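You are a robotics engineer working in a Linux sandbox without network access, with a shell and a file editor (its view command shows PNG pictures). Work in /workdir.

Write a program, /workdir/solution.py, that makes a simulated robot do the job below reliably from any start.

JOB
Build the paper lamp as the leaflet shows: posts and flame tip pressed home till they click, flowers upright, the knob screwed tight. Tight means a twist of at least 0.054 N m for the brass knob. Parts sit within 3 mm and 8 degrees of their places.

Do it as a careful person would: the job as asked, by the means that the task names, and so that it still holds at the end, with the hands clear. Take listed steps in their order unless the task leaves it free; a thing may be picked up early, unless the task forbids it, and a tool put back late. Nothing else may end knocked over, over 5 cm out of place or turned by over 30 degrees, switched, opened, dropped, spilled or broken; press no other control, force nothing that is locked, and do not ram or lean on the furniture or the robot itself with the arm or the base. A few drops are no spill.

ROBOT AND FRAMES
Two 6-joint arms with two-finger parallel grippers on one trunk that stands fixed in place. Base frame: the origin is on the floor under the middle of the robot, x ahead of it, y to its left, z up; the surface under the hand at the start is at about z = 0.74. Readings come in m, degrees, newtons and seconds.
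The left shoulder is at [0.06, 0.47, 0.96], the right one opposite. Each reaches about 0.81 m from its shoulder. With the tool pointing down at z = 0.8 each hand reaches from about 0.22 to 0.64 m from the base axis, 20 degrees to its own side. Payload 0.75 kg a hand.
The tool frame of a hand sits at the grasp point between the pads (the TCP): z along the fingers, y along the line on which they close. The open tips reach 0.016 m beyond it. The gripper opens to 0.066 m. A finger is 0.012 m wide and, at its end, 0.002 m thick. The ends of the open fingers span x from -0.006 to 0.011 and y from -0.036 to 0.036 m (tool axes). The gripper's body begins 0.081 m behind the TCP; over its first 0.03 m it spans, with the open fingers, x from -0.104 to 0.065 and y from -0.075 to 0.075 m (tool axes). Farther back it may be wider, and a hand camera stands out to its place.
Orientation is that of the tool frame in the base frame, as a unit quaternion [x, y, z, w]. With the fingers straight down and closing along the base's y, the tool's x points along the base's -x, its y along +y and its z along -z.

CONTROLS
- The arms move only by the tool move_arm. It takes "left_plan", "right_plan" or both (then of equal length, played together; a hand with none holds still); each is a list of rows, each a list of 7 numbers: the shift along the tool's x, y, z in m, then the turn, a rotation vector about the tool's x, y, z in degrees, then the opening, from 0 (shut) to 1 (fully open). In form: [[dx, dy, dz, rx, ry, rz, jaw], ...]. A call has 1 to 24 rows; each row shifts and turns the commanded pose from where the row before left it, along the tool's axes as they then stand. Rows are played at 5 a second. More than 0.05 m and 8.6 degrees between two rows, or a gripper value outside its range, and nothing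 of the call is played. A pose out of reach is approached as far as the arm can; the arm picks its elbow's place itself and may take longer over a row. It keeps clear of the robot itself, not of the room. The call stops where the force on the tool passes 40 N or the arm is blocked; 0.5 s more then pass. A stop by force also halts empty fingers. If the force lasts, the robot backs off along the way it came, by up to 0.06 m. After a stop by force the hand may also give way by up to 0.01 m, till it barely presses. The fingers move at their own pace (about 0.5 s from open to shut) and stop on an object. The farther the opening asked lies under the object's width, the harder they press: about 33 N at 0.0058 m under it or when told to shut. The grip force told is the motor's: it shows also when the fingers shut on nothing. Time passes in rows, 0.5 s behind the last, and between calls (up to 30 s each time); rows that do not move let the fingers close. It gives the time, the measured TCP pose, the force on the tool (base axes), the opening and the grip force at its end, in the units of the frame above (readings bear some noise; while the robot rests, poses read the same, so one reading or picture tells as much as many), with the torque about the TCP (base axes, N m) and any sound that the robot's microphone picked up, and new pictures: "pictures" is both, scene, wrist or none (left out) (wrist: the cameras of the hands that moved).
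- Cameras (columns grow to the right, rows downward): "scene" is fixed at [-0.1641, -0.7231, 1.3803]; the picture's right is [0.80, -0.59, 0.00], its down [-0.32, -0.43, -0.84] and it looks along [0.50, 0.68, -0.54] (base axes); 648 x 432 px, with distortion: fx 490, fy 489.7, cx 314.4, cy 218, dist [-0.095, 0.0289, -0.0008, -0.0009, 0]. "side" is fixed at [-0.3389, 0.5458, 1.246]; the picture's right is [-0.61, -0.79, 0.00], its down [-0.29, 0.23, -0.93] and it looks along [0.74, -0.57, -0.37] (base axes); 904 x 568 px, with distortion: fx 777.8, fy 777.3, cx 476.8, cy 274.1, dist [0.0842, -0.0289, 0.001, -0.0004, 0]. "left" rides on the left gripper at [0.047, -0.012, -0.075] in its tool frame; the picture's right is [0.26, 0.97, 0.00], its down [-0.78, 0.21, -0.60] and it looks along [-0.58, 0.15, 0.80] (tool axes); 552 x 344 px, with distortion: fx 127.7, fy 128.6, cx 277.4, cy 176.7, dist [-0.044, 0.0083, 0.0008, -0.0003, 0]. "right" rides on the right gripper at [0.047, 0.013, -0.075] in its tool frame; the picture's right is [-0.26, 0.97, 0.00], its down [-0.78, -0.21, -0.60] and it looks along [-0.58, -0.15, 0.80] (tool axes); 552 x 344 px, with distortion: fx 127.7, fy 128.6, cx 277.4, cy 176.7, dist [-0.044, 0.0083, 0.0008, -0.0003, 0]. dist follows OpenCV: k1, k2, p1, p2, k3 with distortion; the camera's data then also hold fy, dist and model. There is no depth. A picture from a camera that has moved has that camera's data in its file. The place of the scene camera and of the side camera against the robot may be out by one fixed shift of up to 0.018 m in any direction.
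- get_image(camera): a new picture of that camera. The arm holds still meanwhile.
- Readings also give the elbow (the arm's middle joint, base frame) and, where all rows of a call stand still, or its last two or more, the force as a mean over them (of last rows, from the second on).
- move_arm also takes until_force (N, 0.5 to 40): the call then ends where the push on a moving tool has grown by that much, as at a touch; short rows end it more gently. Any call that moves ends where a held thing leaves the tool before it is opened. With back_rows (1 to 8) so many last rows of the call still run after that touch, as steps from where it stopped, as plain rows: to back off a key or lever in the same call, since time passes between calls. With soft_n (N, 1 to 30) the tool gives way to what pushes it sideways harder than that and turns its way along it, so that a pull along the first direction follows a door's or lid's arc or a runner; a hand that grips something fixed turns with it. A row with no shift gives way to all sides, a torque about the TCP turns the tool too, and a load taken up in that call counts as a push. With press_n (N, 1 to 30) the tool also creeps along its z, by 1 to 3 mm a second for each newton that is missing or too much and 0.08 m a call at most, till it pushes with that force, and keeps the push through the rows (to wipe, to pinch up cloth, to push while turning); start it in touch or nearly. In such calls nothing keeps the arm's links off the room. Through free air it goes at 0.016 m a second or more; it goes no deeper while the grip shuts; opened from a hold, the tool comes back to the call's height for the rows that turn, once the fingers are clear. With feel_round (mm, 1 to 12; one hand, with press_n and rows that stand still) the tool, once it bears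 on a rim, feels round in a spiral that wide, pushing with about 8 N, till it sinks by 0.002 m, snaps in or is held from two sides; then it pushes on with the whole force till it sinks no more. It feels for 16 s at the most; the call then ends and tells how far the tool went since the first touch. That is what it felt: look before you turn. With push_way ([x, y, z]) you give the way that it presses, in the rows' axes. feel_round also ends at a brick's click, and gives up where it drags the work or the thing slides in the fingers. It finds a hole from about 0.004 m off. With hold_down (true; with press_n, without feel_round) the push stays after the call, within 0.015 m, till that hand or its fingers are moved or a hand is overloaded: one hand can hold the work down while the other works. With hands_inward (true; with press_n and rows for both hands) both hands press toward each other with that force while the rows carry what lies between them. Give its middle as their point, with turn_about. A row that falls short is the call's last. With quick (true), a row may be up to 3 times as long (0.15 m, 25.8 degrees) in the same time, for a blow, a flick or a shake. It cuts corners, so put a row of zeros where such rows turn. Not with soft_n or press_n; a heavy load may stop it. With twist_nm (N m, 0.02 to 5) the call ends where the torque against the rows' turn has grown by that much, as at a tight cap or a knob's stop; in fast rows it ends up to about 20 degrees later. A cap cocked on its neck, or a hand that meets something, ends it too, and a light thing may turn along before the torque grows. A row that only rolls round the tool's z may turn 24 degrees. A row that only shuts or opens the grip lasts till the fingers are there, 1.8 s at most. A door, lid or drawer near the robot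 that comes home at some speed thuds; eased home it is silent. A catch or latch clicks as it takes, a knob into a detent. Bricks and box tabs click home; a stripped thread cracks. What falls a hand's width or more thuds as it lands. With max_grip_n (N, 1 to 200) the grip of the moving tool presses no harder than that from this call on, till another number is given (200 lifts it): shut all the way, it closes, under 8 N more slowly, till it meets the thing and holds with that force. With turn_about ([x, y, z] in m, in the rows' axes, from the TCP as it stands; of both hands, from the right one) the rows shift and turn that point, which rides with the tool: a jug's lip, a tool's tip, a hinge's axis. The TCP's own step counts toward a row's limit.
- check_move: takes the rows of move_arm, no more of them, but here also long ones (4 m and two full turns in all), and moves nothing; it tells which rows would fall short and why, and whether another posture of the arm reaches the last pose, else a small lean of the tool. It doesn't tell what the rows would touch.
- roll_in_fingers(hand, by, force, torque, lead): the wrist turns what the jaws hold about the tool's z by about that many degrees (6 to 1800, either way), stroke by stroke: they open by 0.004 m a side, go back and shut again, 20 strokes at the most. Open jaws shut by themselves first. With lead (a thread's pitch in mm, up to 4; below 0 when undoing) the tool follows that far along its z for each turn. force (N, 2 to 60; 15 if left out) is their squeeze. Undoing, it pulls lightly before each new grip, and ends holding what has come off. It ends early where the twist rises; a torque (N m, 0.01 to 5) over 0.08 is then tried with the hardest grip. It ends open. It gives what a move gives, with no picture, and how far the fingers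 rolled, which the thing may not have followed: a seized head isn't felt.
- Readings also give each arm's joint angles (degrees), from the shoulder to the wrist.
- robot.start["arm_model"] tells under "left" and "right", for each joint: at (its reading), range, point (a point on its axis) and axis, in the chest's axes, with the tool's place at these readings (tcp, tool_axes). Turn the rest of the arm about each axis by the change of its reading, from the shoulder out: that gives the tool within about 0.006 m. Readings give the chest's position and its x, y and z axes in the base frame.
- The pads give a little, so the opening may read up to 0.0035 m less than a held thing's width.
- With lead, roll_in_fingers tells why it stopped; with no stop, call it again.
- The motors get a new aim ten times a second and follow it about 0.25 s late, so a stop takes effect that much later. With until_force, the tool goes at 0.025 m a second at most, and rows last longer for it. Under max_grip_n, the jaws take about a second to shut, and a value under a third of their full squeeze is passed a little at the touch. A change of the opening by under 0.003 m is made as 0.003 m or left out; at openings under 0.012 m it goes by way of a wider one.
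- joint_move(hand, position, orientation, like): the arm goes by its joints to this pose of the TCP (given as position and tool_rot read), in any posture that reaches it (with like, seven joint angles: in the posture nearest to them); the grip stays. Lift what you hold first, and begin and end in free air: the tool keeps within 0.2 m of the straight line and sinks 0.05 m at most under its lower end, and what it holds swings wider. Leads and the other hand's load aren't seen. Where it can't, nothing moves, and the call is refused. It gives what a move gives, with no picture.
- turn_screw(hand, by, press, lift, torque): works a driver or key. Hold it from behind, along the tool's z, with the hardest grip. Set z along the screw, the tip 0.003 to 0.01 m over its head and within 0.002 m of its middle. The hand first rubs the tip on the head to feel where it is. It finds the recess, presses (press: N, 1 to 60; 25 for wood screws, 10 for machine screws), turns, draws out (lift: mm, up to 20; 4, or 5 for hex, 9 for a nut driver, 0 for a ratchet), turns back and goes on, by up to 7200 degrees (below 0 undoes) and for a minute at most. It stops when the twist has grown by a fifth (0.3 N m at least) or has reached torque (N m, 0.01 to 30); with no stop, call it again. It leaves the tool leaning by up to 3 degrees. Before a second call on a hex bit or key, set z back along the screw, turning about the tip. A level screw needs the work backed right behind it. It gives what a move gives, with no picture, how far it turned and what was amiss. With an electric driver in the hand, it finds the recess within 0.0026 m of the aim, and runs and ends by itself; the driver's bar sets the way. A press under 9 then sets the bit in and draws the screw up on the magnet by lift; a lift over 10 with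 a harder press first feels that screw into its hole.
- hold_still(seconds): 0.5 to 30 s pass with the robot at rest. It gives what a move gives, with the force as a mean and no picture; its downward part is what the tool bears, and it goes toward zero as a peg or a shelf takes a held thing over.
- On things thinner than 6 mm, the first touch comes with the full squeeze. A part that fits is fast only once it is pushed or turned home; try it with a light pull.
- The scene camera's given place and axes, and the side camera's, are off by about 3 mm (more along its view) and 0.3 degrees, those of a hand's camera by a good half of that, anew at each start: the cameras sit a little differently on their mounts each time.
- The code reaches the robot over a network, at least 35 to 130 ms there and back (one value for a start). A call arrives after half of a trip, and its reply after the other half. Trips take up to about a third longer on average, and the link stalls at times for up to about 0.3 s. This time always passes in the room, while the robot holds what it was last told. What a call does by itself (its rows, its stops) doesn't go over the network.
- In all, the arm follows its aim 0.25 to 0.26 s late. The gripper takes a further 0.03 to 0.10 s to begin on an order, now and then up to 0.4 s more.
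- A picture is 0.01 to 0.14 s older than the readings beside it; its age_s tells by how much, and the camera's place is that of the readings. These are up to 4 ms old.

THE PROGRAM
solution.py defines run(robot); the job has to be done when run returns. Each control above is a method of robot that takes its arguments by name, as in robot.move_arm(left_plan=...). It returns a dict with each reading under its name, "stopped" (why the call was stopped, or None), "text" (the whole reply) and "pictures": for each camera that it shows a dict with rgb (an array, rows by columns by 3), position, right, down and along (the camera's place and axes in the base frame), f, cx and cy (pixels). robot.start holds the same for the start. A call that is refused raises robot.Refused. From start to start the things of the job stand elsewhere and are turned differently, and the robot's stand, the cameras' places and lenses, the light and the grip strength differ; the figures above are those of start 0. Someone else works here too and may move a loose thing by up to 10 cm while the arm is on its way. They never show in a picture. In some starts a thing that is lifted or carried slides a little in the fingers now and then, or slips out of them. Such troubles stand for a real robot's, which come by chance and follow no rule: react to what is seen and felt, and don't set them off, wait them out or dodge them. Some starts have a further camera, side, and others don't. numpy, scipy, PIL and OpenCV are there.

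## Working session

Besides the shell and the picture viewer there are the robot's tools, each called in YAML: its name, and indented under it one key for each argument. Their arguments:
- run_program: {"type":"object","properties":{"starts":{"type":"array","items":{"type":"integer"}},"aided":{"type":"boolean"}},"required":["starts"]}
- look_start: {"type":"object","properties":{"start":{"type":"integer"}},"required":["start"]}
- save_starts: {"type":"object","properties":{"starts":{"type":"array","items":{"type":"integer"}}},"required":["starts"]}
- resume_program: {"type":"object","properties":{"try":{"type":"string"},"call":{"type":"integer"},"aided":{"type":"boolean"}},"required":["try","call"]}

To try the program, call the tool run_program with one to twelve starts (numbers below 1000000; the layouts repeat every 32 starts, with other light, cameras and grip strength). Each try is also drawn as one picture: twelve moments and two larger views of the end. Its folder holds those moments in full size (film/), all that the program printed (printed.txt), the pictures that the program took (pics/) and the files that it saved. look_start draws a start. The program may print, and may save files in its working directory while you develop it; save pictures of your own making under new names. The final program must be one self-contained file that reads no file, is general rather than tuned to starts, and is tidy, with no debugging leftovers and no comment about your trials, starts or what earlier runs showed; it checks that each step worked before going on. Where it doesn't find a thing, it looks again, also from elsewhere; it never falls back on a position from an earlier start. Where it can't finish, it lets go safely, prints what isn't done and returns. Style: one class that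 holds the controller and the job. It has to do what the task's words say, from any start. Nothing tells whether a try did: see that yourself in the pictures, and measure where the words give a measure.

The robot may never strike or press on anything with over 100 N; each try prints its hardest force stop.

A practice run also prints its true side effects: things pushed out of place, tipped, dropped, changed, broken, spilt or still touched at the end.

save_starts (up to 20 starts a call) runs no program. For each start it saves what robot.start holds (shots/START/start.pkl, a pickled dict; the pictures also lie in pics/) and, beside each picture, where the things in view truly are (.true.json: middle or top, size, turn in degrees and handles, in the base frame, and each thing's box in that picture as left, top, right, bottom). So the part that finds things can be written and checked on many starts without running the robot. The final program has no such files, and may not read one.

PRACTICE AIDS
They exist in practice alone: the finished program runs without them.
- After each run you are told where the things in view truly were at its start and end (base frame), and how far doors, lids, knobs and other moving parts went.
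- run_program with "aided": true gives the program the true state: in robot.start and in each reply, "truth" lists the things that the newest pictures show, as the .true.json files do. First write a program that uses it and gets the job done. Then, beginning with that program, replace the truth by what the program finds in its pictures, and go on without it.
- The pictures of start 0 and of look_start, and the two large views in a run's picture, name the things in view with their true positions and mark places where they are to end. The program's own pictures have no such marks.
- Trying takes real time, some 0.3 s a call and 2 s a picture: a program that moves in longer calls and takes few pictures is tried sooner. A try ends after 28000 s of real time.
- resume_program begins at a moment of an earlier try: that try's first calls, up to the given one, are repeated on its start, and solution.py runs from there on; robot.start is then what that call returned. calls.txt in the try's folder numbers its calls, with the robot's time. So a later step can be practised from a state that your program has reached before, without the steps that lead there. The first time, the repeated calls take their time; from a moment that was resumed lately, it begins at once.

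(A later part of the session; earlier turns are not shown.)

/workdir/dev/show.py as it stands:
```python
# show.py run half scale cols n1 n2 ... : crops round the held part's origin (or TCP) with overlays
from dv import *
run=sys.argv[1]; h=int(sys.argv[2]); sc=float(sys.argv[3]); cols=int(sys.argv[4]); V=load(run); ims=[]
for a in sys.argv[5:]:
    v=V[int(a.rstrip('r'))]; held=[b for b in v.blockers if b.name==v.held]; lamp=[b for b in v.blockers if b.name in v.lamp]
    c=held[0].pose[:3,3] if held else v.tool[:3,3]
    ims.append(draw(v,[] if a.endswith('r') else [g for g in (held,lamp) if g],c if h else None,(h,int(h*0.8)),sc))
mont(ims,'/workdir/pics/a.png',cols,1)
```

```bash
cd /workdir && for s in 1 4; do echo == $s; sed -n '/SAVED 07/,/SAVED 11/p' runs/029_start$s/log.txt | grep -v " look \| lamp \| down " | cut -c9-150 | sed 's/  */ /g' | head -120; done
```

```text
== 1
#296] SAVED 07 296
#296] route pane 1 1.41 left right 60.0 33.0
#302] take pane 1 0.92 306 [-0.16 3.68 -0.08]
#305] gripped 0.0027 33.0 [-0.19 -0.84 -0.54]
#307] grip 0.58 0.92 SLID [-4.92 4.52 -0.45]
#312] grip 0.93 0.93 [ 0.06 0.55 0.02]
#316] take pane 1 0.98 202 [-3.83 -0.04 -0.02]
#319] gripped 0.0024 33.1 [ 0.05 -0.51 -0.70]
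#325] grip 0.75 0.75 [-0.60 -1.07 -0.04]
#328] grip 0.76 0.76 [-1.39 -1.57 -0.12]
#337] watcher 0.64 1750 [-0.28 0.55 -0.01]
#337] grip 0.73 0.73 [-5.22 -1.19 -0.54]
#339] near [ 0.50 -0.29 -4.11] [ 0.60 0.00 0.00]
#341] watcher 0.66 1601 [-0.06 0.63 0.20]
#341] grip 0.75 0.75 [-0.53 0.51 0.85]
#341] corners [-0.01 0.34 -2.86]
#344] far [-0.68 0.47 -6.30 -0.70 0.51 -4.41] -0.0
#346] watcher 0.66 1533 [-0.00 0.59 0.15]
#346] grip 0.72 0.74 [ 0.29 0.44 0.05]
#346] corners [-0.27 0.49 -6.25 -0.29 0.80 -4.21]
#363] misfit pane 1 0.97 707 [ 0.21 0.55 -0.11] [ 0.33 0.14 -0.05] [ 0.08 0.11 0.04 0.04 0.06 0.10]
#363] SAVED 08 363
#363] route pane 2 1.63 left right 60.0 33.0
#369] take pane 2 0.85 283 [ 0.72 2.82 -0.02]
#372] gripped 0.0026 33.2 [ 0.11 -1.44 0.09]
#374] grip 0.57 0.63 [-0.60 -0.46 -0.16]
#377] grip 0.8 0.8 [-0.09 1.22 -0.00]
#381] take pane 2 0.84 474 [-0.76 0.34 -0.01]
#384] gripped 0.0024 32.3 [ 0.45 0.73 -1.51]
#390] grip 0.86 0.86 [-0.04 -0.74 0.02]
#393] grip 0.91 0.91 [-0.57 -0.76 -0.02]
#402] watcher 0.72 1124 [ 0.66 0.26 -0.38]
#402] grip 0.92 0.92 [ 0.19 -0.45 0.22]
#404] near [ 0.43 -2.17 1.00] [ 0.60 0.00 0.00]
#407] near [ 0.09 0.08 -0.62] [ 0.67 0.64 0.00]
#410] near [ 0.67 0.69 0.29] [ 0.87 0.44 0.00]
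#413] near [ 1.20 0.75 -1.18] [ 0.84 0.30 0.00]
#416] near [ 0.57 -0.37 -1.04] [ 0.60 -0.01 0.00]
#419] near [ 0.59 -0.92 0.06] [ 0.62 0.11 0.00]
#428] watcher 0.73 1138 [ 0.59 0.43 -0.29]
#428] grip 0.92 0.92 [-0.28 -0.08 -0.17]
#430] near [ 0.04 -0.20 -0.41] [ 0.62 0.67 0.00]
#433] near [ 0.88 0.05 -0.81] [ 0.85 0.59 0.00]
#436] near [ 1.36 -0.87 -0.88] [ 0.73 0.50 0.00]
#439] near [ 0.82 -0.17 0.63] [ 0.43 0.80 0.00]
#442] near [ 0.24 -0.38 0.88] [ 0.34 0.94 0.00]
#445] near [ 0.71 -0.65 1.01] [ 0.48 1.01 0.00]
#454] watcher 0.73 1138 [ 0.69 0.24 -0.36]
#454] grip 0.91 0.91 [ 0.18 0.05 0.44]
#456] near [ 0.31 1.16 -3.20] [ 0.44 1.19 0.00]
#458] watcher 0.73 1117 [ 0.51 0.23 -0.26]
#458] grip 0.88 0.88 [-0.38 0.22 0.43]
#458] corners [-0.14 0.78 -2.45]
#461] far [-0.31 0.95 -6.38 -0.33 0.93 -4.84] 0.0
#463] watcher 0.73 1110 [ 0.51 0.21 -0.23]
#463] grip 0.9 0.9 [ 0.08 -0.17 -0.21]
#463] corners [-0.57 0.64 -6.21 -0.58 0.50 -4.98]
#480] misfit pane 2 0.88 615 [ 0.07 0.64 0.92] [ 0.00 -0.33 0.32] [ 0.18 0.14 0.08 0.11 0.06 0.11]
#480] SAVED 09 480
#480] route pane 3 1.24 left right 60.0 22.0
#486] take pane 3 0.91 282 [ 0.74 2.63 -0.04]
#489] gripped 0.0026 32.8 [ 0.40 -0.91 0.93]
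#491] grip 0.75 0.78 [-0.56 -0.04 -0.15]
#494] grip 0.82 0.82 [-0.12 0.76 -0.01]
#498] take pane 3 0.82 452 [ 4.77 2.75 0.02]
#501] gripped 0.0024 32.2 [-0.31 0.27 -1.79]
#507] grip 0.81 0.81 [-0.67 -0.91 -0.00]
#510] grip 0.83 0.83 [-0.79 -1.06 -0.01]
#519] watcher 0.84 1088 [-0.91 -0.16 -0.80]
#519] grip 0.81 0.81 [-3.28 -0.79 2.05]
#521] near [-0.17 0.34 -5.00] [ 0.60 0.00 0.00]
#523] watcher 0.83 1029 [-0.85 -0.33 -0.89]
#523] grip 0.83 0.83 [-0.18 0.13 0.13]
#523] corners [-0.19 0.13 -4.37]
#526] far [-0.77 -0.08 -6.04 -0.78 -0.30 -4.32] -0.0
#528] watcher 0.83 1012 [-1.17 -0.39 -0.84]
#528] grip 0.9 0.9 [ 0.23 0.76 0.70]
#528] corners [-0.82 0.15 -4.95 -0.84 0.51 -3.30]
#545] misfit pane 3 0.89 651 [ 0.29 -0.86 0.93] [-0.36 0.08 0.03] [ 0.15 0.15 0.07 0.05 0.10 0.10]
#545] SAVED 10 545
#545] route pane 4 1.32 left right 60.0 22.0
#551] take pane 4 0.89 304 [ 0.32 2.49 -0.02]
#555] gripped 0.0026 33.0 [ 1.11 -0.73 0.27]
#557] grip 0.75 0.78 [ 0.05 0.12 0.03]
#560] grip 0.78 0.78 [-0.12 0.47 -0.02]
#564] take pane 4 0.87 480 [-0.26 -0.54 -0.01]
#567] gripped 0.0024 33.1 [-0.15 0.36 0.18]
#573] grip 0.83 0.83 [ 0.01 -0.92 0.06]
#576] grip 0.73 0.78 [ 0.35 -0.83 0.07]
#585] watcher 0.78 2132 [ 0.02 -0.67 0.22]
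#585] grip 0.73 0.74 [ 0.06 -1.00 -0.00]
#587] near [ 1.79 0.14 -3.28] [ 0.60 0.00 0.00]
#589] watcher 0.77 1774 [ 0.00 -0.25 0.76]
#589] grip 0.75 0.75 [-0.38 0.36 1.17]
#589] corners [ 1.41 0.42 -2.01]
#592] far [-0.13 1.23 -6.24 -0.14 1.11 -4.55] -0.0
#594] watcher 0.75 1726 [-0.12 -0.48 0.86]
#594] grip 0.78 0.78 [ 0.03 0.28 -0.05]
#594] corners [-0.23 1.28 -6.27 -0.24 1.58 -4.94]
#613] misfit pane 4 0.9 724 [ 0.52 -0.08 0.34] [-0.07 -0.21 -0.01] [ 0.14 0.13 0.06 0.09 0.05 0.09]
#613] SAVED 11 613
== 4
#306] SAVED 07 306
#306] route pane 1 0.53 right right 22.0 22.0
#310] take pane 1 0.82 334 [-0.39 0.13 -0.06]
#316] gripped 0.0027 24.1 [ 0.36 1.49 3.10]
#318] grip 0.76 0.76 [-0.75 0.14 -0.04]
#321] grip 0.89 0.89 [ 1.01 0.51 0.09]
#330] watcher 0.8 1726 [-0.37 0.12 -0.06]
#330] grip 0.85 0.85 [ 0.92 0.96 0.12]
#332] near [ 2.11 -0.92 0.46] [ 0.60 0.00 0.00]
#335] near [ 1.34 0.47 -3.02] [-0.00 0.26 0.00]
#337] watcher 0.81 1621 [-0.56 0.05 0.05]
#337] grip 0.86 0.86 [-1.03 0.14 -3.26]
#337] corners [ 0.23 0.59 -5.64]
#340] far [ 0.51 0.81 -6.44 0.50 0.93 -4.70] 0.0
#342] watcher 0.81 1589 [-0.44 -0.10 0.09]
#342] grip 0.83 0.83 [ 0.02 0.43 -0.17]
#342] corners [ 0.38 1.10 -6.17 0.37 1.26 -4.53]
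#359] misfit pane 1 0.96 682 [-0.00 0.71 -0.30] [ 0.40 0.03 0.06] [ 0.09 0.10 0.03 0.04 0.06 0.09]
#359] SAVED 08 359
#359] route pane 2 1.43 left right 60.0 33.0
#365] take pane 2 0.8 353 [-0.74 -0.17 -0.04]
#368] gripped 0.0027 24.0 [ 1.34 -1.06 0.63]
#370] grip 0.75 0.75 [ 0.62 -0.03 0.16]
#375] grip 0.78 0.78 [ 0.28 1.27 0.10]
#379] take pane 2 0.81 458 [-0.71 -0.05 -0.05]
#382] gripped 0.0027 24.1 [ 0.56 -0.23 -1.88]
#388] grip 0.81 0.81 [ 0.41 0.55 0.06]
#391] grip 0.83 0.83 [ 0.78 0.58 0.07]
#400] watcher 0.81 1145 [-0.10 -0.03 -0.42]
#400] grip 0.63 0.91 SLID [ 8.53 0.69 -3.43]
#402] near [-0.18 -0.98 -1.60] [ 0.60 0.00 0.00]
#404] watcher 0.79 1115 [-0.25 0.03 -0.32]
#404] grip 0.92 0.92 [-0.02 -0.12 -0.05]
#404] corners [-0.56 -0.60 -1.44]
#407] far [-0.24 -0.31 -5.99 -0.26 -0.31 -4.40] -0.0
#409] watcher 0.8 1115 [-0.23 -0.28 -0.21]
#409] grip 0.9 0.9 [ 0.00 -0.09 -0.21]
#409] corners [-0.73 -0.09 -5.93 -0.75 -0.01 -4.29]
#426] misfit pane 2 0.96 587 [ 0.60 0.51 -0.59] [-0.15 -0.10 -0.19] [ 0.14 0.12 0.06 0.09 0.05 0.10]
#426] SAVED 09 426
#426] route pane 3 1.23 left right 60.0 22.0
#432] take pane 3 0.89 323 [-1.21 3.82 -0.01]
#435] gripped 0.003 23.9 [ 0.71 -1.45 0.02]
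#437] grip 0.59 0.74 [ 0.30 0.14 0.09]
#442] grip 0.83 0.83 [ 0.41 1.25 0.14]
#446] take pane 3 0.86 443 [-0.36 -1.50 -0.01]
#451] gripped 0.0027 23.9 [-0.70 -0.50 -0.32]
#457] grip 0.89 0.89 [-0.18 0.08 0.02]
#460] grip 0.78 0.78 [ 0.10 0.21 -0.00]
#469] watcher 0.88 1137 [ 0.34 0.09 -0.46]
#469] grip 0.89 0.89 [-0.70 0.40 1.09]
#471] near [ 2.23 -0.05 -1.93] [ 0.60 0.00 0.00]
#473] watcher 0.88 1123 [ 0.39 0.19 -0.53]
#473] grip 0.85 0.85 [-0.83 -0.50 0.21]
#473] corners [ 1.27 -0.27 -1.53]
#476] far [-0.44 0.08 -5.42 -0.45 0.22 -3.98] 0.0
#478] watcher 0.88 1110 [ 0.13 0.19 -0.51]
#478] grip 0.86 0.86 [ 0.32 0.33 -0.17]
#478] corners [-0.66 0.23 -5.40 -0.67 0.60 -4.07]
#495] misfit pane 3 0.95 752 [-0.23 -0.65 -0.07] [-0.35 0.02 0.12] [ 0.10 0.11 0.04 0.04 0.07 0.09]
#495] SAVED 10 495
#495] route pane 4 1.31 left right 60.0 22.0
#501] take pane 4 0.91 337 [-0.63 3.72 -0.03]
#505] gripped 0.003 24.0 [-0.12 0.04 -0.12]
#507] grip 0.72 0.71 [ 0.96 -0.23 0.29]
#510] grip 0.83 0.83 [ 0.53 0.83 0.17]
#514] take pane 4 0.89 492 [-0.35 -1.22 -0.01]
#517] gripped 0.0027 23.7 [ 0.53 -0.10 -0.37]
#523] grip 0.93 0.93 [ 0.25 -0.01 0.12]
#526] grip 0.88 0.88 [ 0.57 0.10 0.10]
#535] watcher 0.81 2086 [-0.75 -0.62 0.01]
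#535] grip 0.91 0.91 [ 0.26 0.26 0.21]
#537] near [ 1.81 -0.95 -2.20] [ 0.60 0.00 0.00]
#539] watcher 0.8 1895 [-0.79 -0.38 0.41]
#539] grip 0.94 0.94 [-0.40 0.41 -0.79]
#539] corners [ 1.28 -0.35 -2.87]
#542] far [-0.26 -0.20 -5.81 -0.27 -0.52 -4.16] 0.0
#544] watcher 0.79 1827 [-0.73 -0.42 0.23]
#544] grip 0.93 0.93 [ 0.36 0.42 0.87]
#544] corners [-0.27 -0.00 -4.93 -0.28 0.01 -3.34]
#561] misfit pane 4 0.94 632 [-0.15 -0.04 -0.24] [ 0.01 -0.23 0.17] [ 0.13 0.12 0.06 0.09 0.05 0.09]
#561] SAVED 11 561
```

```bash
cd /workdir && sed -n '/SAVED 10/,$p' runs/029_start17/log.txt | grep -v " lamp \| down " | cut -c9-130 | sed 's/  */ /g' | head -130
```

```text
#601] SAVED 10 601
#601] route pane 4 0.36 left left 22.0 22.0
#607] look 122 left sure [ 0.04 -0.23 0.87 -0.09 -0.18 0.03]
#607] take pane 4 0.84 373 [ 0.23 0.08 -0.00]
#610] gripped 0.0026 22.8 [ 1.31 -0.54 0.08]
#612] look 123 left sure [ 0.23 -0.26 0.13 -0.09 -0.05 0.09]
#612] grip 0.78 0.78 [-0.24 -0.67 -0.02]
#615] look 124 left sure [-0.39 0.03 0.07 -0.02 0.17 0.08]
#615] grip 0.7 0.79 [-0.21 -0.64 -0.10]
#618] look 125 right sure [ 0.07 -0.41 -0.00 -0.07 -0.02 0.08]
#623] look 126 left sure [-0.14 -0.21 -0.12 -0.05 0.11 -0.02]
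#624] look 127 right sure [-0.09 -0.04 0.15 0.02 -0.01 -0.03]
#624] watcher 0.8 2300 [-0.61 0.31 -0.38]
#624] grip 0.59 0.82 SLID [-11.09 -1.57 -4.70]
#626] near [ 3.70 -0.51 7.05] [ 0.60 0.00 0.00]
#629] near [ 7.11 -0.35 5.28] [-0.20 0.20 0.00]
#632] near [ 4.10 0.52 4.58] [-1.00 0.25 0.00]
#635] near [ 3.09 0.69 3.90] [-1.80 0.06 0.00]
#638] near [ 2.70 -0.31 4.01] [-2.60 -0.19 0.00]
#641] near [ 0.56 2.29 4.33] [-3.40 -0.15 0.00]
#649] look 128 left sure [ 0.06 -0.54 -0.08 -0.15 0.13 -0.02]
#650] look 129 right sure [-0.02 -0.19 0.19 -0.01 0.02 0.05]
#650] watcher 0.81 2372 [-0.64 1.05 -0.46]
#650] grip 0.54 0.51 [-4.37 1.59 -0.50]
#652] near [ 2.10 -1.34 3.75] [-3.38 -0.92 0.00]
#655] near [ 0.22 1.57 4.68] [-3.99 -0.62 0.00]
#658] near [ 1.89 -0.17 4.74] [-3.83 -1.27 0.00]
#661] near [ 2.30 -0.02 5.64] [-4.35 -1.12 0.00]
#664] near [ 2.20 0.98 6.87] [-5.03 -1.28 0.00]
#667] near [-2.16 2.09 3.52] [-5.67 -1.63 0.00]
#675] look 130 left sure [-0.07 0.06 0.14 -0.04 0.10 -0.03]
#676] look 131 right sure [-0.03 -0.10 0.21 -0.00 -0.00 0.05]
#676] watcher 0.82 2377 [-0.61 0.94 -0.48]
#676] grip 0.47 0.49 [-0.31 1.28 -1.19]
#678] near [ 2.88 -0.81 8.24] [-4.87 -2.31 0.00]
#681] near [ 3.15 -1.19 9.73] [-5.67 -1.93 0.00]
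#684] near [ 4.13 0.46 11.33] [-6.47 -1.65 0.00]
#687] near [ 2.56 0.72 12.30] [-7.27 -1.93 0.00]
#690] near [-7.83 0.31 -2.11] [-8.05 -2.07 0.00]
#691] look 132 left sure [ 0.12 -0.23 -0.53 -0.08 0.07 0.07]
#692] look 133 right sure [-0.24 0.00 0.13 -0.03 -0.00 0.03]
#692] watcher 0.81 2075 [-0.38 1.05 -0.10]
#692] grip 0.37 0.45 [-0.29 1.10 -0.94]
#692] corners [-7.56 1.03 -3.10]
#699] look 134 left sure [-0.09 0.16 -0.04 0.05 0.09 0.09]
#700] look 135 right sure [-0.11 -0.20 0.11 -0.00 0.02 0.05]
#700] watcher 0.82 2341 [-0.79 0.28 -0.24]
#700] grip 0.39 0.4 [ 0.01 0.15 -0.63]
#702] near [-5.95 -0.85 -2.70] [-7.25 -2.16 0.00]
#703] look 136 left sure [ 0.11 -0.46 0.21 -0.15 0.07 0.02]
#704] look 137 right sure [-0.20 -0.15 0.22 -0.01 0.02 0.05]
#704] watcher 0.82 2060 [-0.29 1.03 -0.29]
#704] grip 0.4 0.44 [-1.08 -0.01 -1.85]
#704] corners [-6.71 -0.62 -4.01]
#711] look 138 left sure [-0.04 -0.30 -0.08 -0.06 0.10 0.02]
#712] look 139 right sure [-0.11 -0.09 0.14 -0.01 0.02 0.04]
#712] watcher 0.82 2381 [-0.71 1.02 -0.39]
#712] grip 0.43 0.43 [ 0.85 -0.14 -0.62]
#714] near [-5.83 -0.26 -3.71] [-6.45 -1.82 0.00]
#715] look 140 left sure [ 0.22 -0.46 0.16 -0.02 0.04 0.01]
#716] look 141 right sure [-0.15 -0.02 0.18 -0.01 0.01 0.04]
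#716] watcher 0.82 2055 [-0.52 1.11 -0.12]
#716] grip 0.46 0.47 [-1.83 0.23 -1.10]
#716] corners [-7.04 0.15 -3.87]
#723] look 142 left sure [ 0.11 0.08 0.19 0.02 0.03 -0.02]
#724] look 143 right sure [-0.21 -0.03 0.22 -0.01 0.01 0.05]
#724] watcher 0.82 2392 [-0.53 0.98 -0.48]
#724] grip 0.43 0.52 [ 0.96 0.02 -0.56]
#726] near [-3.78 -1.02 -3.45] [-5.65 -1.66 0.00]
#727] look 144 left sure [ 0.29 0.03 -0.09 -0.05 0.07 -0.00]
#728] look 145 right sure [-0.19 -0.01 0.24 -0.01 0.01 0.04]
#728] watcher 0.82 2023 [-0.37 1.07 -0.11]
#728] grip 0.46 0.48 [-2.88 -0.34 -0.71]
#728] corners [-6.60 -1.36 -3.41]
#730] TROUBLE the pane does not find its grooves
#735] look 146 left sure [ 0.09 -0.24 0.19 0.00 0.00 0.08]
#735] grip 0.56 0.57 [ 0.25 0.34 0.05]
#738] look 147 right sure [ 0.15 0.28 0.05 0.02 -0.00 0.01]
#743] look 148 left sure [ 0.13 -0.45 -0.20 -0.14 0.13 -0.01]
#744] look 149 right sure [ 0.01 0.03 0.23 0.01 -0.03 -0.01]
#744] watcher 0.82 2392 [-0.79 0.91 -0.34]
#744] grip 0.46 0.47 [-5.39 0.40 -1.93]
#746] near [ 8.17 0.05 3.29] [ 0.60 0.00 0.00]
#749] near [ 7.95 0.29 4.12] [-0.20 -0.14 0.00]
#752] near [ 0.08 0.81 -3.99] [-1.00 -0.02 0.00]
#753] look 150 left sure [ 0.11 -0.20 -0.39 0.03 0.00 -0.04]
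#754] look 151 right sure [-0.06 0.12 0.28 -0.01 -0.03 -0.00]
#754] watcher 0.82 2027 [-0.55 1.01 0.01]
#754] grip 0.48 0.5 [-3.60 0.49 -0.44]
#754] corners [-3.28 1.52 -3.92]
#761] look 152 left UNSURE [-0.00 -0.17 0.04 -0.06 0.09 -0.01]
#762] look 153 right sure [ 0.00 -0.00 0.23 -0.01 -0.03 -0.01]
#762] watcher 0.82 2347 [-0.57 0.83 -0.05]
#762] grip 0.44 0.46 [-6.77 0.15 -1.27]
#764] near [ 5.14 -1.67 3.29] [-0.79 -0.12 0.00]
#767] near [-0.59 -0.90 -1.99] [-1.59 0.34 0.00]
#768] look 154 left sure [ 0.36 0.10 0.28 0.06 0.08 0.00]
#769] look 155 right sure [-0.05 0.07 0.22 -0.01 -0.03 -0.00]
#769] watcher 0.82 2027 [-0.78 0.34 0.09]
#769] grip 0.46 0.47 [-3.45 0.32 -1.38]
#769] corners [-3.80 -0.80 -2.48]
#776] look 156 left sure [-0.08 -0.05 0.03 -0.04 -0.05 -0.04]
#777] look 157 right sure [ 0.08 0.10 0.20 -0.00 -0.03 0.01]
#777] watcher 0.81 2356 [-0.97 -0.33 -0.28]
#777] grip 0.46 0.47 [-5.65 0.14 -1.51]
#779] near [ 3.95 0.29 1.32] [-1.12 0.69 0.00]
#782] near [ 0.84 -0.63 -0.11] [-1.92 0.61 0.00]
#785] near [-1.47 0.38 -3.68] [-2.01 0.78 0.00]
#786] look 158 left sure [ 0.10 -0.23 -0.15 -0.00 0.07 0.02]
#787] look 159 right sure [ 0.00 0.05 0.30 0.01 -0.02 0.02]
#787] watcher 0.82 2021 [-0.46 -0.20 -0.14]
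#787] grip 0.48 0.51 [-5.59 0.06 -0.72]
#787] corners [-7.05 0.69 -3.53]
#794] look 160 left sure [-0.07 0.03 0.07 -0.03 0.06 -0.05]
#795] look 161 right sure [-0.02 0.08 0.26 -0.00 -0.03 0.01]
#795] watcher 0.82 2341 [-1.07 -0.57 0.08]
#795] grip 0.45 0.47 [ 0.69 0.31 -0.55]
#797] near [ 2.16 0.96 -0.27] [-1.21 0.53 0.00]
#800] near [ 1.28 -0.27 -0.38] [-1.83 0.12 0.00]
#803] near [-0.52 -0.54 -1.99] [-2.11 0.32 0.00]
#804] look 162 left sure [ 0.19 -0.06 0.30 -0.06 0.03 0.02]
#805] look 163 right sure [-0.16 -0.22 0.30 -0.01 -0.02 0.01]
#805] watcher 0.81 2019 [-0.81 -0.82 0.03]
#805] grip 0.45 0.48 [-3.58 0.27 -0.75]
#805] corners [-3.70 -0.09 -1.77]
#812] look 164 left sure [ 0.08 -0.06 0.11 -0.06 0.05 -0.04]
#813] look 165 right sure [-0.25 -0.14 0.26 -0.02 -0.03 0.00]
#813] watcher 0.82 2370 [-1.02 -0.66 -0.00]
#813] grip 0.39 0.43 [-1.94 0.14 -1.14]
#815] near [ 0.82 0.75 -1.52] [-1.66 0.48 0.00]
```

```bash
cd /workdir/dev && python3 show.py 029_start17 0 1.5 2 124 126 127 129 131 133
```

```text
(no output)
```

View /workdir/pics/a.png

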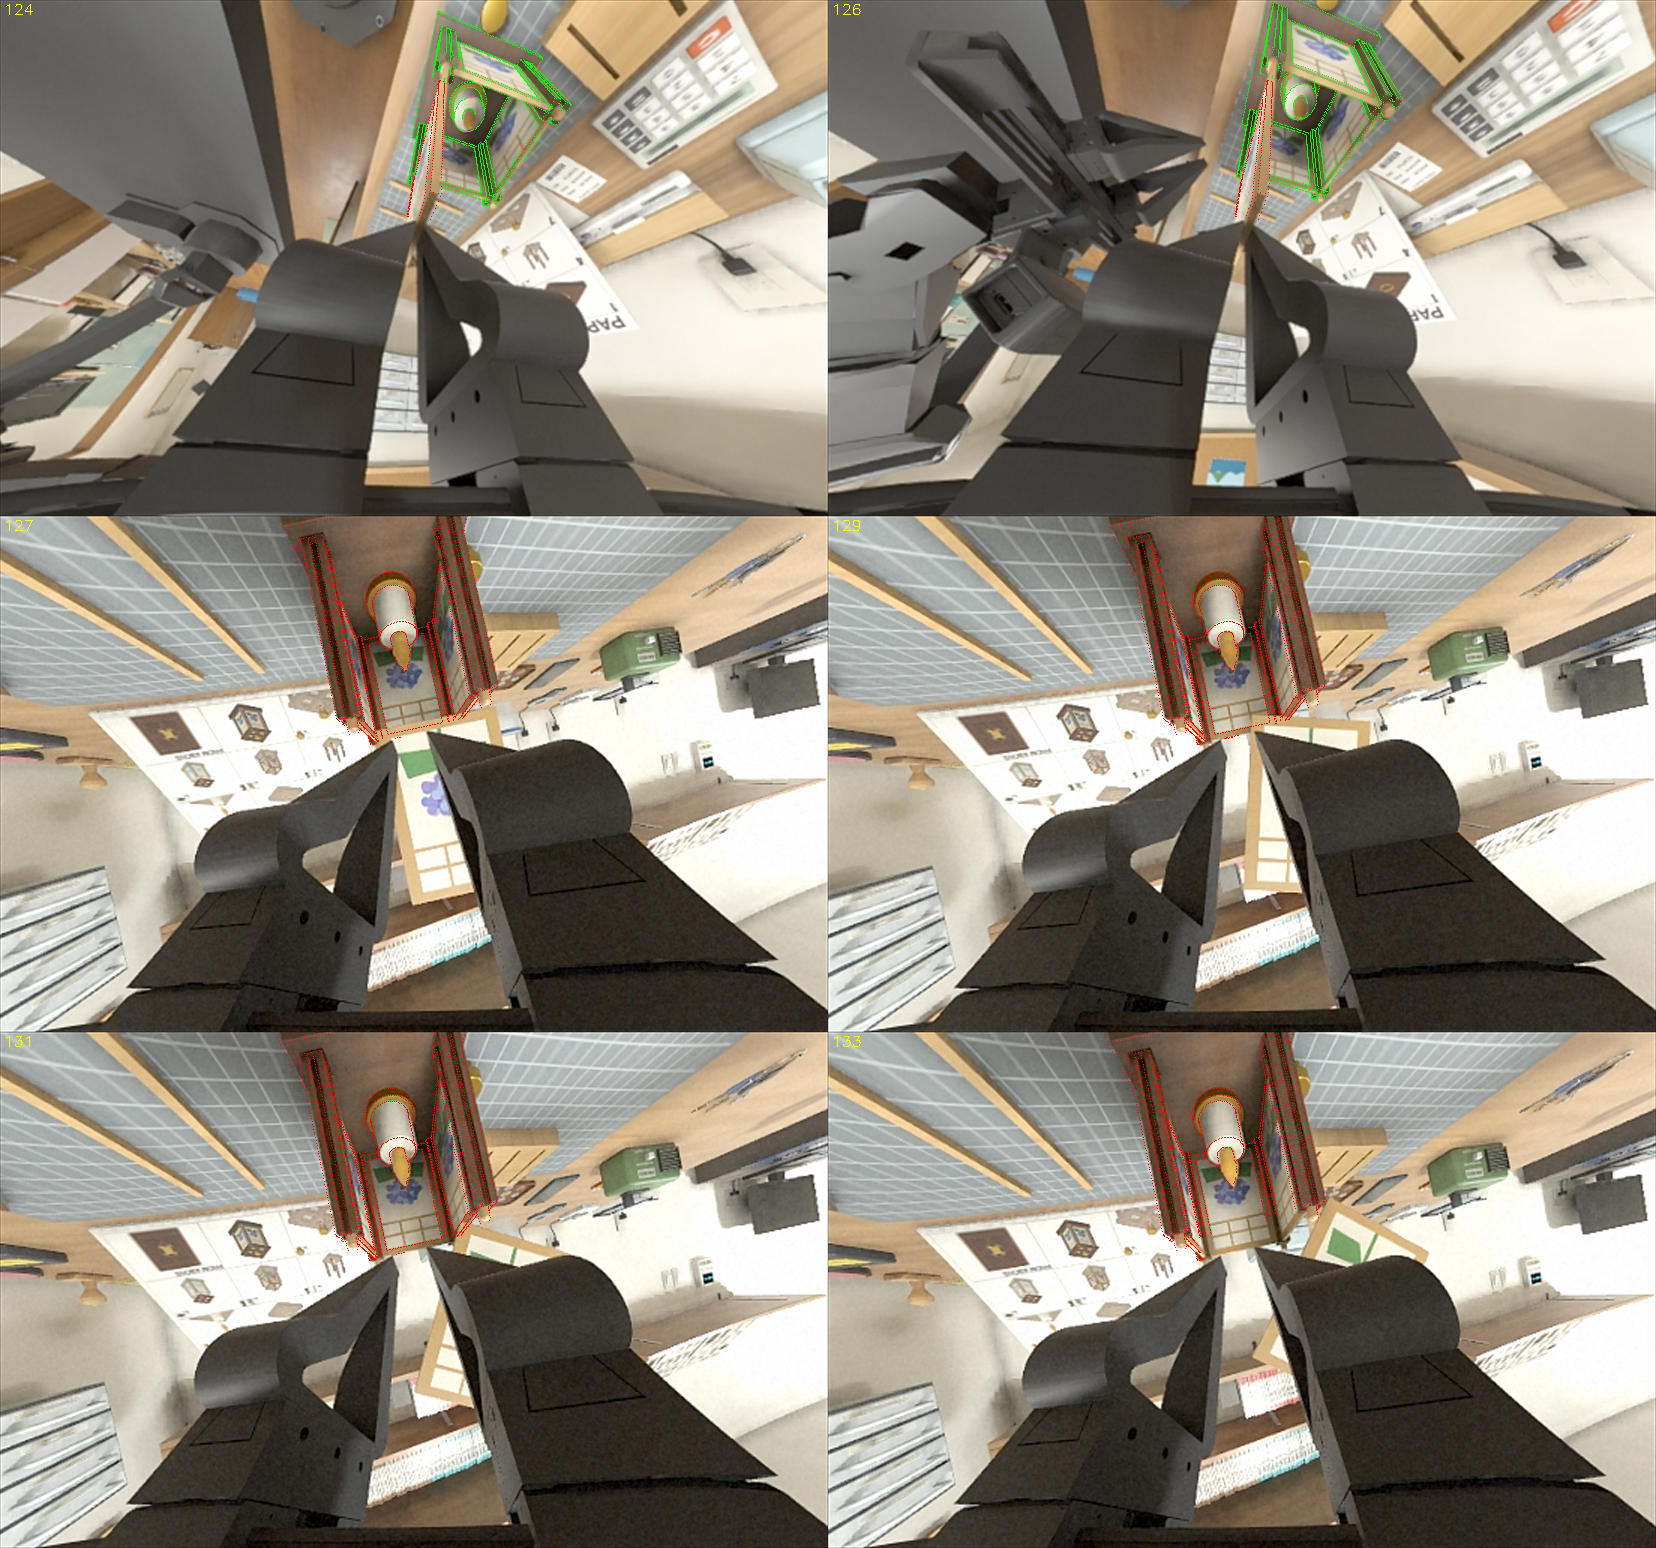

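```bash
cd /workdir && grep -n -B14 -A30 "left the tool" runs/029_start4/log.txt | cut -c1-200 | sed 's/  */ /g' | head -70; grep -h "SLID" runs/02[5-9]*/log.txt | cut -c1-100 | sed 's/  */ /g' | head -40
```

```text
368-[ 674.0 #552] down [ 0.66 0.92 35.42] 35.0
369-[ 676.1 #554] down [ 0.31 1.10 1.55] 1.0
370-[ 680.2 #558] look 113 right sure [-0.22 0.15 0.45 -0.12 0.01 0.12]
371-[ 683.8 #561] look 114 right sure [-0.01 -0.12 -0.08 -0.05 -0.02 -0.02]
372-[ 683.8 #561] lamp 0.84 3703 [ 1.04 0.83 748.10] -0.26 [ 0.07 0.06 0.27 0.27 0.32 0.06]
373-[ 683.8 #561] misfit pane 4 0.94 632 [-0.15 -0.04 -0.24] [ 0.01 -0.23 0.17] [ 0.13 0.12 0.06 0.09 0.05 0.09]
374-[ 683.8 #561] SAVED 11 561
375-[ 687.8 #564] look 115 right sure [-0.31 -0.49 0.49 -0.02 -0.09 0.07]
376-[ 692.7 #567] look 116 right sure [-0.20 0.14 0.34 -0.08 0.02 -0.05]
377-[ 692.7 #567] confirm lid 0.82 0.77 [-0.28 0.37 0.37]
378-[ 692.7 #567] route lid 0.34 right right 15.0 15.0
379-[ 695.9 #570] look 117 right sure [ 0.13 0.18 0.13 -0.06 -0.04 -0.08]
380-[ 695.9 #570] take lid 0.87 510 [ 0.17 0.19 -0.47]
381-[ 699.2 #573] gripped 0.0151 24.2 [-0.11 -0.16 0.14]
382:[ 699.2 #574] !! move_arm stopped in row 3 (right hand): the held thing left the tool; the commanded pose is now the measured one ['stopped in row 3 (right hand): the held thing left the tool; 
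383:[ 701.0 #574] TROUBLE the right arm stopped: stopped in row 3 (right hand): the held thing left the tool; the commanded pose is now the measured one
384-[ 706.2 #580] look 118 right sure [ 0.14 0.25 0.63 -0.15 0.06 -0.05]
385-[ 709.8 #583] look 119 right sure [ 0.10 -0.07 0.65 -0.11 -0.08 -0.02]
386-[ 709.8 #583] confirm lid 0.88 0.78 [ -1.58 -1.80 -30.88]
387-[ 709.8 #583] route lid 0.34 right right 15.0 15.0
388-[ 714.1 #587] look 120 right sure [ 0.08 -0.06 0.15 -0.07 0.07 -0.03]
389-[ 714.1 #587] take lid 0.87 507 [-0.13 0.32 -0.28]
390-[ 717.4 #590] gripped 0.0151 24.1 [-0.38 0.43 -0.25]
391-[ 718.6 #592] look 121 right sure [-0.19 0.10 0.38 -0.02 0.06 0.02]
392-[ 718.6 #592] grip 0.78 0.78 [ 0.41 -0.15 0.06]
393-[ 728.4 #597] look 122 right sure [ 0.04 0.18 -0.46 -0.05 0.03 -0.05]
394-[ 728.4 #597] lamp 0.89 1382 [ 0.67 0.88 747.85] -0.14 [ 0.08 0.12 0.67 0.62 0.42 0.14]
395-[ 728.4 #597] grip 0.9 0.9 [ 0.51 -0.10 -0.13]
396-[ 731.1 #599] lower [-0.80 -0.51 -1.89] [-0.2, 0.6, 3.9]
397-[ 731.1 #600] look 123 right sure [ 0.13 -0.09 -0.30 -0.09 0.01 0.06]
398-[ 731.1 #600] lamp 0.91 1281 [ 0.72 0.91 747.97] -0.0765 [ 0.08 0.11 0.65 0.62 0.45 0.15]
399-[ 731.1 #600] grip 0.9 0.9 [ 0.53 -0.07 -0.17]
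400-[ 734.1 #602] lower [ 0.06 -0.18 -0.33] [0.9, 0.3, 3.2]
401-[ 734.1 #603] look 124 right sure [ 0.25 0.12 0.19 0.02 0.06 -0.05]
402-[ 734.1 #603] lamp 0.88 1241 [ 0.72 0.89 747.74] -0.11 [ 0.08 0.11 0.66 0.64 0.46 0.15]
403-[ 734.1 #603] grip 0.88 0.88 [ 0.49 -0.16 -0.09]
404-[ 737.8 #606] lower [-0.02 1.21 -1.02] [1.6, 0.8, 3.2]
405-[ 737.8 #607] look 125 right sure [ 0.09 -0.01 0.36 0.01 -0.04 0.04]
406-[ 737.8 #607] lamp 0.85 1273 [ 0.67 0.91 747.86] -0.0709 [ 0.08 0.12 0.66 0.62 0.44 0.16]
407-[ 737.8 #607] grip 0.88 0.88 [ 0.53 -0.08 -0.19]
408-[ 740.8 #609] lower [ 2.04 -0.86 1.35] [0.6, 2.0, 7.3]
409-[ 741.8 #610] slide [ 0.56 0.29 5.69] [10.7, 9.9, -1.2]
410-[ 741.8 #611] look 126 right sure [-0.13 0.19 0.14 -0.02 0.06 -0.01]
411-[ 741.8 #611] lamp 0.9 1246 [ 0.71 0.90 747.67] -0.088 [ 0.08 0.11 0.69 0.63 0.47 0.15]
412-[ 741.8 #611] grip 0.89 0.89 [ 0.48 -0.16 -0.15]
413-[ 743.5 #612] in [ 0.77 0.49 1.10]
[ 71.2 #52] grip 0.6 0.83 SLID [-1.84 -0.37 0.59]
[ 70.6 #51] grip 0.59 0.92 SLID [ 0.64 0.06 0.51]
[ 168.5 #136] grip 0.67 0.95 SLID [ 0.46 -0.06 0.55]
[ 376.3 #343] grip 0.56 0.79 SLID [-1.09 0.21 0.11]
[ 420.8 #344] grip 0.41 0.83 SLID [-17.42 4.82 -10.02]
[ 73.0 #53] grip 0.61 0.87 SLID [-1.40 -0.29 1.28]
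[ 204.7 #172] grip 0.59 0.82 SLID [-1.84 -0.23 0.67]
[ 357.4 #307] grip 0.58 0.92 SLID [-4.92 4.52 -0.45]
[ 776.9 #658] grip 0.44 0.79 SLID [ 2.11 -0.32 0.14]
[ 146.4 #115] grip 0.5 0.92 SLID [-0.05 0.11 -1.15]
[ 723.3 #624] grip 0.59 0.82 SLID [-11.09 -1.57 -4.70]
[ 406.2 #331] grip 0.63 0.93 SLID [-8.41 3.31 -0.98]
[ 425.2 #349] grip 0.56 0.82 SLID [ 7.73 0.38 1.94]
[ 73.3 #50] grip 0.66 0.9 SLID [ 1.18 -0.18 -0.53]
[ 494.6 #400] grip 0.63 0.91 SLID [ 8.53 0.69 -3.43]
```

```bash
cd /workdir && sed -n '/SAVED 12/,$p' runs/029_start1/log.txt | grep -v " look \| lamp " | cut -c9-130 | sed 's/  */ /g' | head -90 | awk 'NR<25 || NR>55'; cat runs/029_start1/printed.txt | tail -5
```

```text
#647] SAVED 12 647
#647] relay knob [-115.00 150.00 748.00] 0.57 1.53
#653] take knob 0.77 92 [ 0.13 0.46 -0.00]
#656] gripped 0.0262 33.3 [ 1.67 -1.65 -0.23]
#658] grip 0.44 0.79 SLID [ 2.11 -0.32 0.14]
#661] grip 0.75 0.75 [-0.07 -0.03 -0.17]
#672] confirm knob 0.64 0.82 [-3.01 0.20 0.24]
#672] route knob 2.24 right right 35.0 35.0
#680] take knob 0.81 103 [ 0.55 -1.16 0.01]
#683] gripped 0.0262 33.3 [ 0.13 0.31 -0.36]
#685] grip 0.72 0.87 [ 0.17 -0.21 0.42]
#688] grip 0.75 0.73 [ 0.19 -0.16 0.37]
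#690] lower [-0.14 -1.15 -0.12] [1.1, 1.2, 4.4]
#691] grip 0.6 0.71 [ 0.12 -0.08 0.30]
#693] lower [ 1.53 0.22 3.90] [0.0, 0.8, 6.5]
#694] slide [ 2.61 1.00 10.36] [2.3, 1.1, 10.5]
#695] slide [ 2.47 0.91 10.36] [-1.3, -0.7, 7.2]
#696] slide [ 2.34 0.78 10.39] [1.0, 0.1, 9.4]
#697] slide [ 2.24 0.78 10.39] [2.0, 2.2, 10.1]
#698] grip 0.68 0.77 [ 0.10 -0.08 0.26]
#701] lower [ 0.47 0.75 0.35] [-1.7, -0.5, 1.8]
#702] grip 0.64 0.78 [ 0.09 -0.10 0.22]
#704] lower [ 1.34 0.79 3.55] [2.0, 0.3, 5.6]
#705] slide [ 2.09 1.52 10.40] [1.7, 0.4, 8.3]
#749] slide [ 0.95 -0.16 10.06] [1.3, 0.5, 5.8]
#750] slide [ 1.08 -0.15 9.98] [0.4, -0.3, 7.4]
#751] slide [ 0.85 -0.15 9.98] [2.8, 2.3, 8.6]
#752] slide [ 0.88 -0.04 9.99] [7.3, 5.1, 10.5]
#753] grip 0.68 0.77 [ 0.14 -0.03 0.20]
#756] lower [ 0.32 -0.82 0.46] [0.9, -0.8, 3.5]
#757] grip 0.54 0.71 [ 0.04 0.03 0.13]
#759] lower [ 2.34 1.03 3.28] [3.2, 2.6, 7.9]
#760] slide [ 3.12 0.22 10.35] [-3.6, -2.1, 5.4]
#761] slide [ 3.12 0.22 10.35] [3.4, 2.6, 8.0]
#762] slide [ 3.10 0.20 10.32] [0.2, 1.5, 7.8]
#763] slide [ 3.00 0.20 10.32] [3.1, 2.3, 10.3]
#764] grip 0.68 0.74 [ 0.10 -0.04 0.20]
#767] lower [ 1.73 0.45 0.55] [1.9, 2.0, 3.4]
#768] grip 0.74 0.78 [ 0.13 -0.25 0.34]
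#770] lower [ 0.87 0.31 2.39] [1.4, 0.7, 4.3]
#771] slide [-0.94 1.12 9.32] [1.2, 0.5, 4.3]
#772] slide [-0.94 0.89 7.59] [4.0, 2.4, 5.5]
#773] grip 0.71 0.76 [ 0.15 0.05 0.32]
#774] in [-0.74 0.18 7.32]
#785] misfit knob 0.8 206 [-0.08 -0.04 -0.70] [-0.98 0.40 0.00] [ 0.17 0.22 0.04 0.36 0.35]
#789] knob 0.83 6.84
#792] knob 0.88 6.62
#799] stroke 17 0.11 0.0548 12.5 0.0265
#802] knob 0.92 6.31
#811] stroke 17 0.11 0.0705 12.7 0.0265
#814] knob 0.87 5.86
#823] stroke 17 0.0587 0.0225 11.7 0.0267
#826] knob 0.85 5.41
#835] stroke 17 0.0606 0.011 11.8 0.0267
#838] knob 0.83 5.01
#847] stroke 17 0.11 0.0979 11.8 0.0267
#850] knob 0.85 4.46
#862] stroke 17 0.0888 0.0287 11.9 0.0267
#865] knob 0.87 4.14
The knob is tight, with about 0.13 N m.
```

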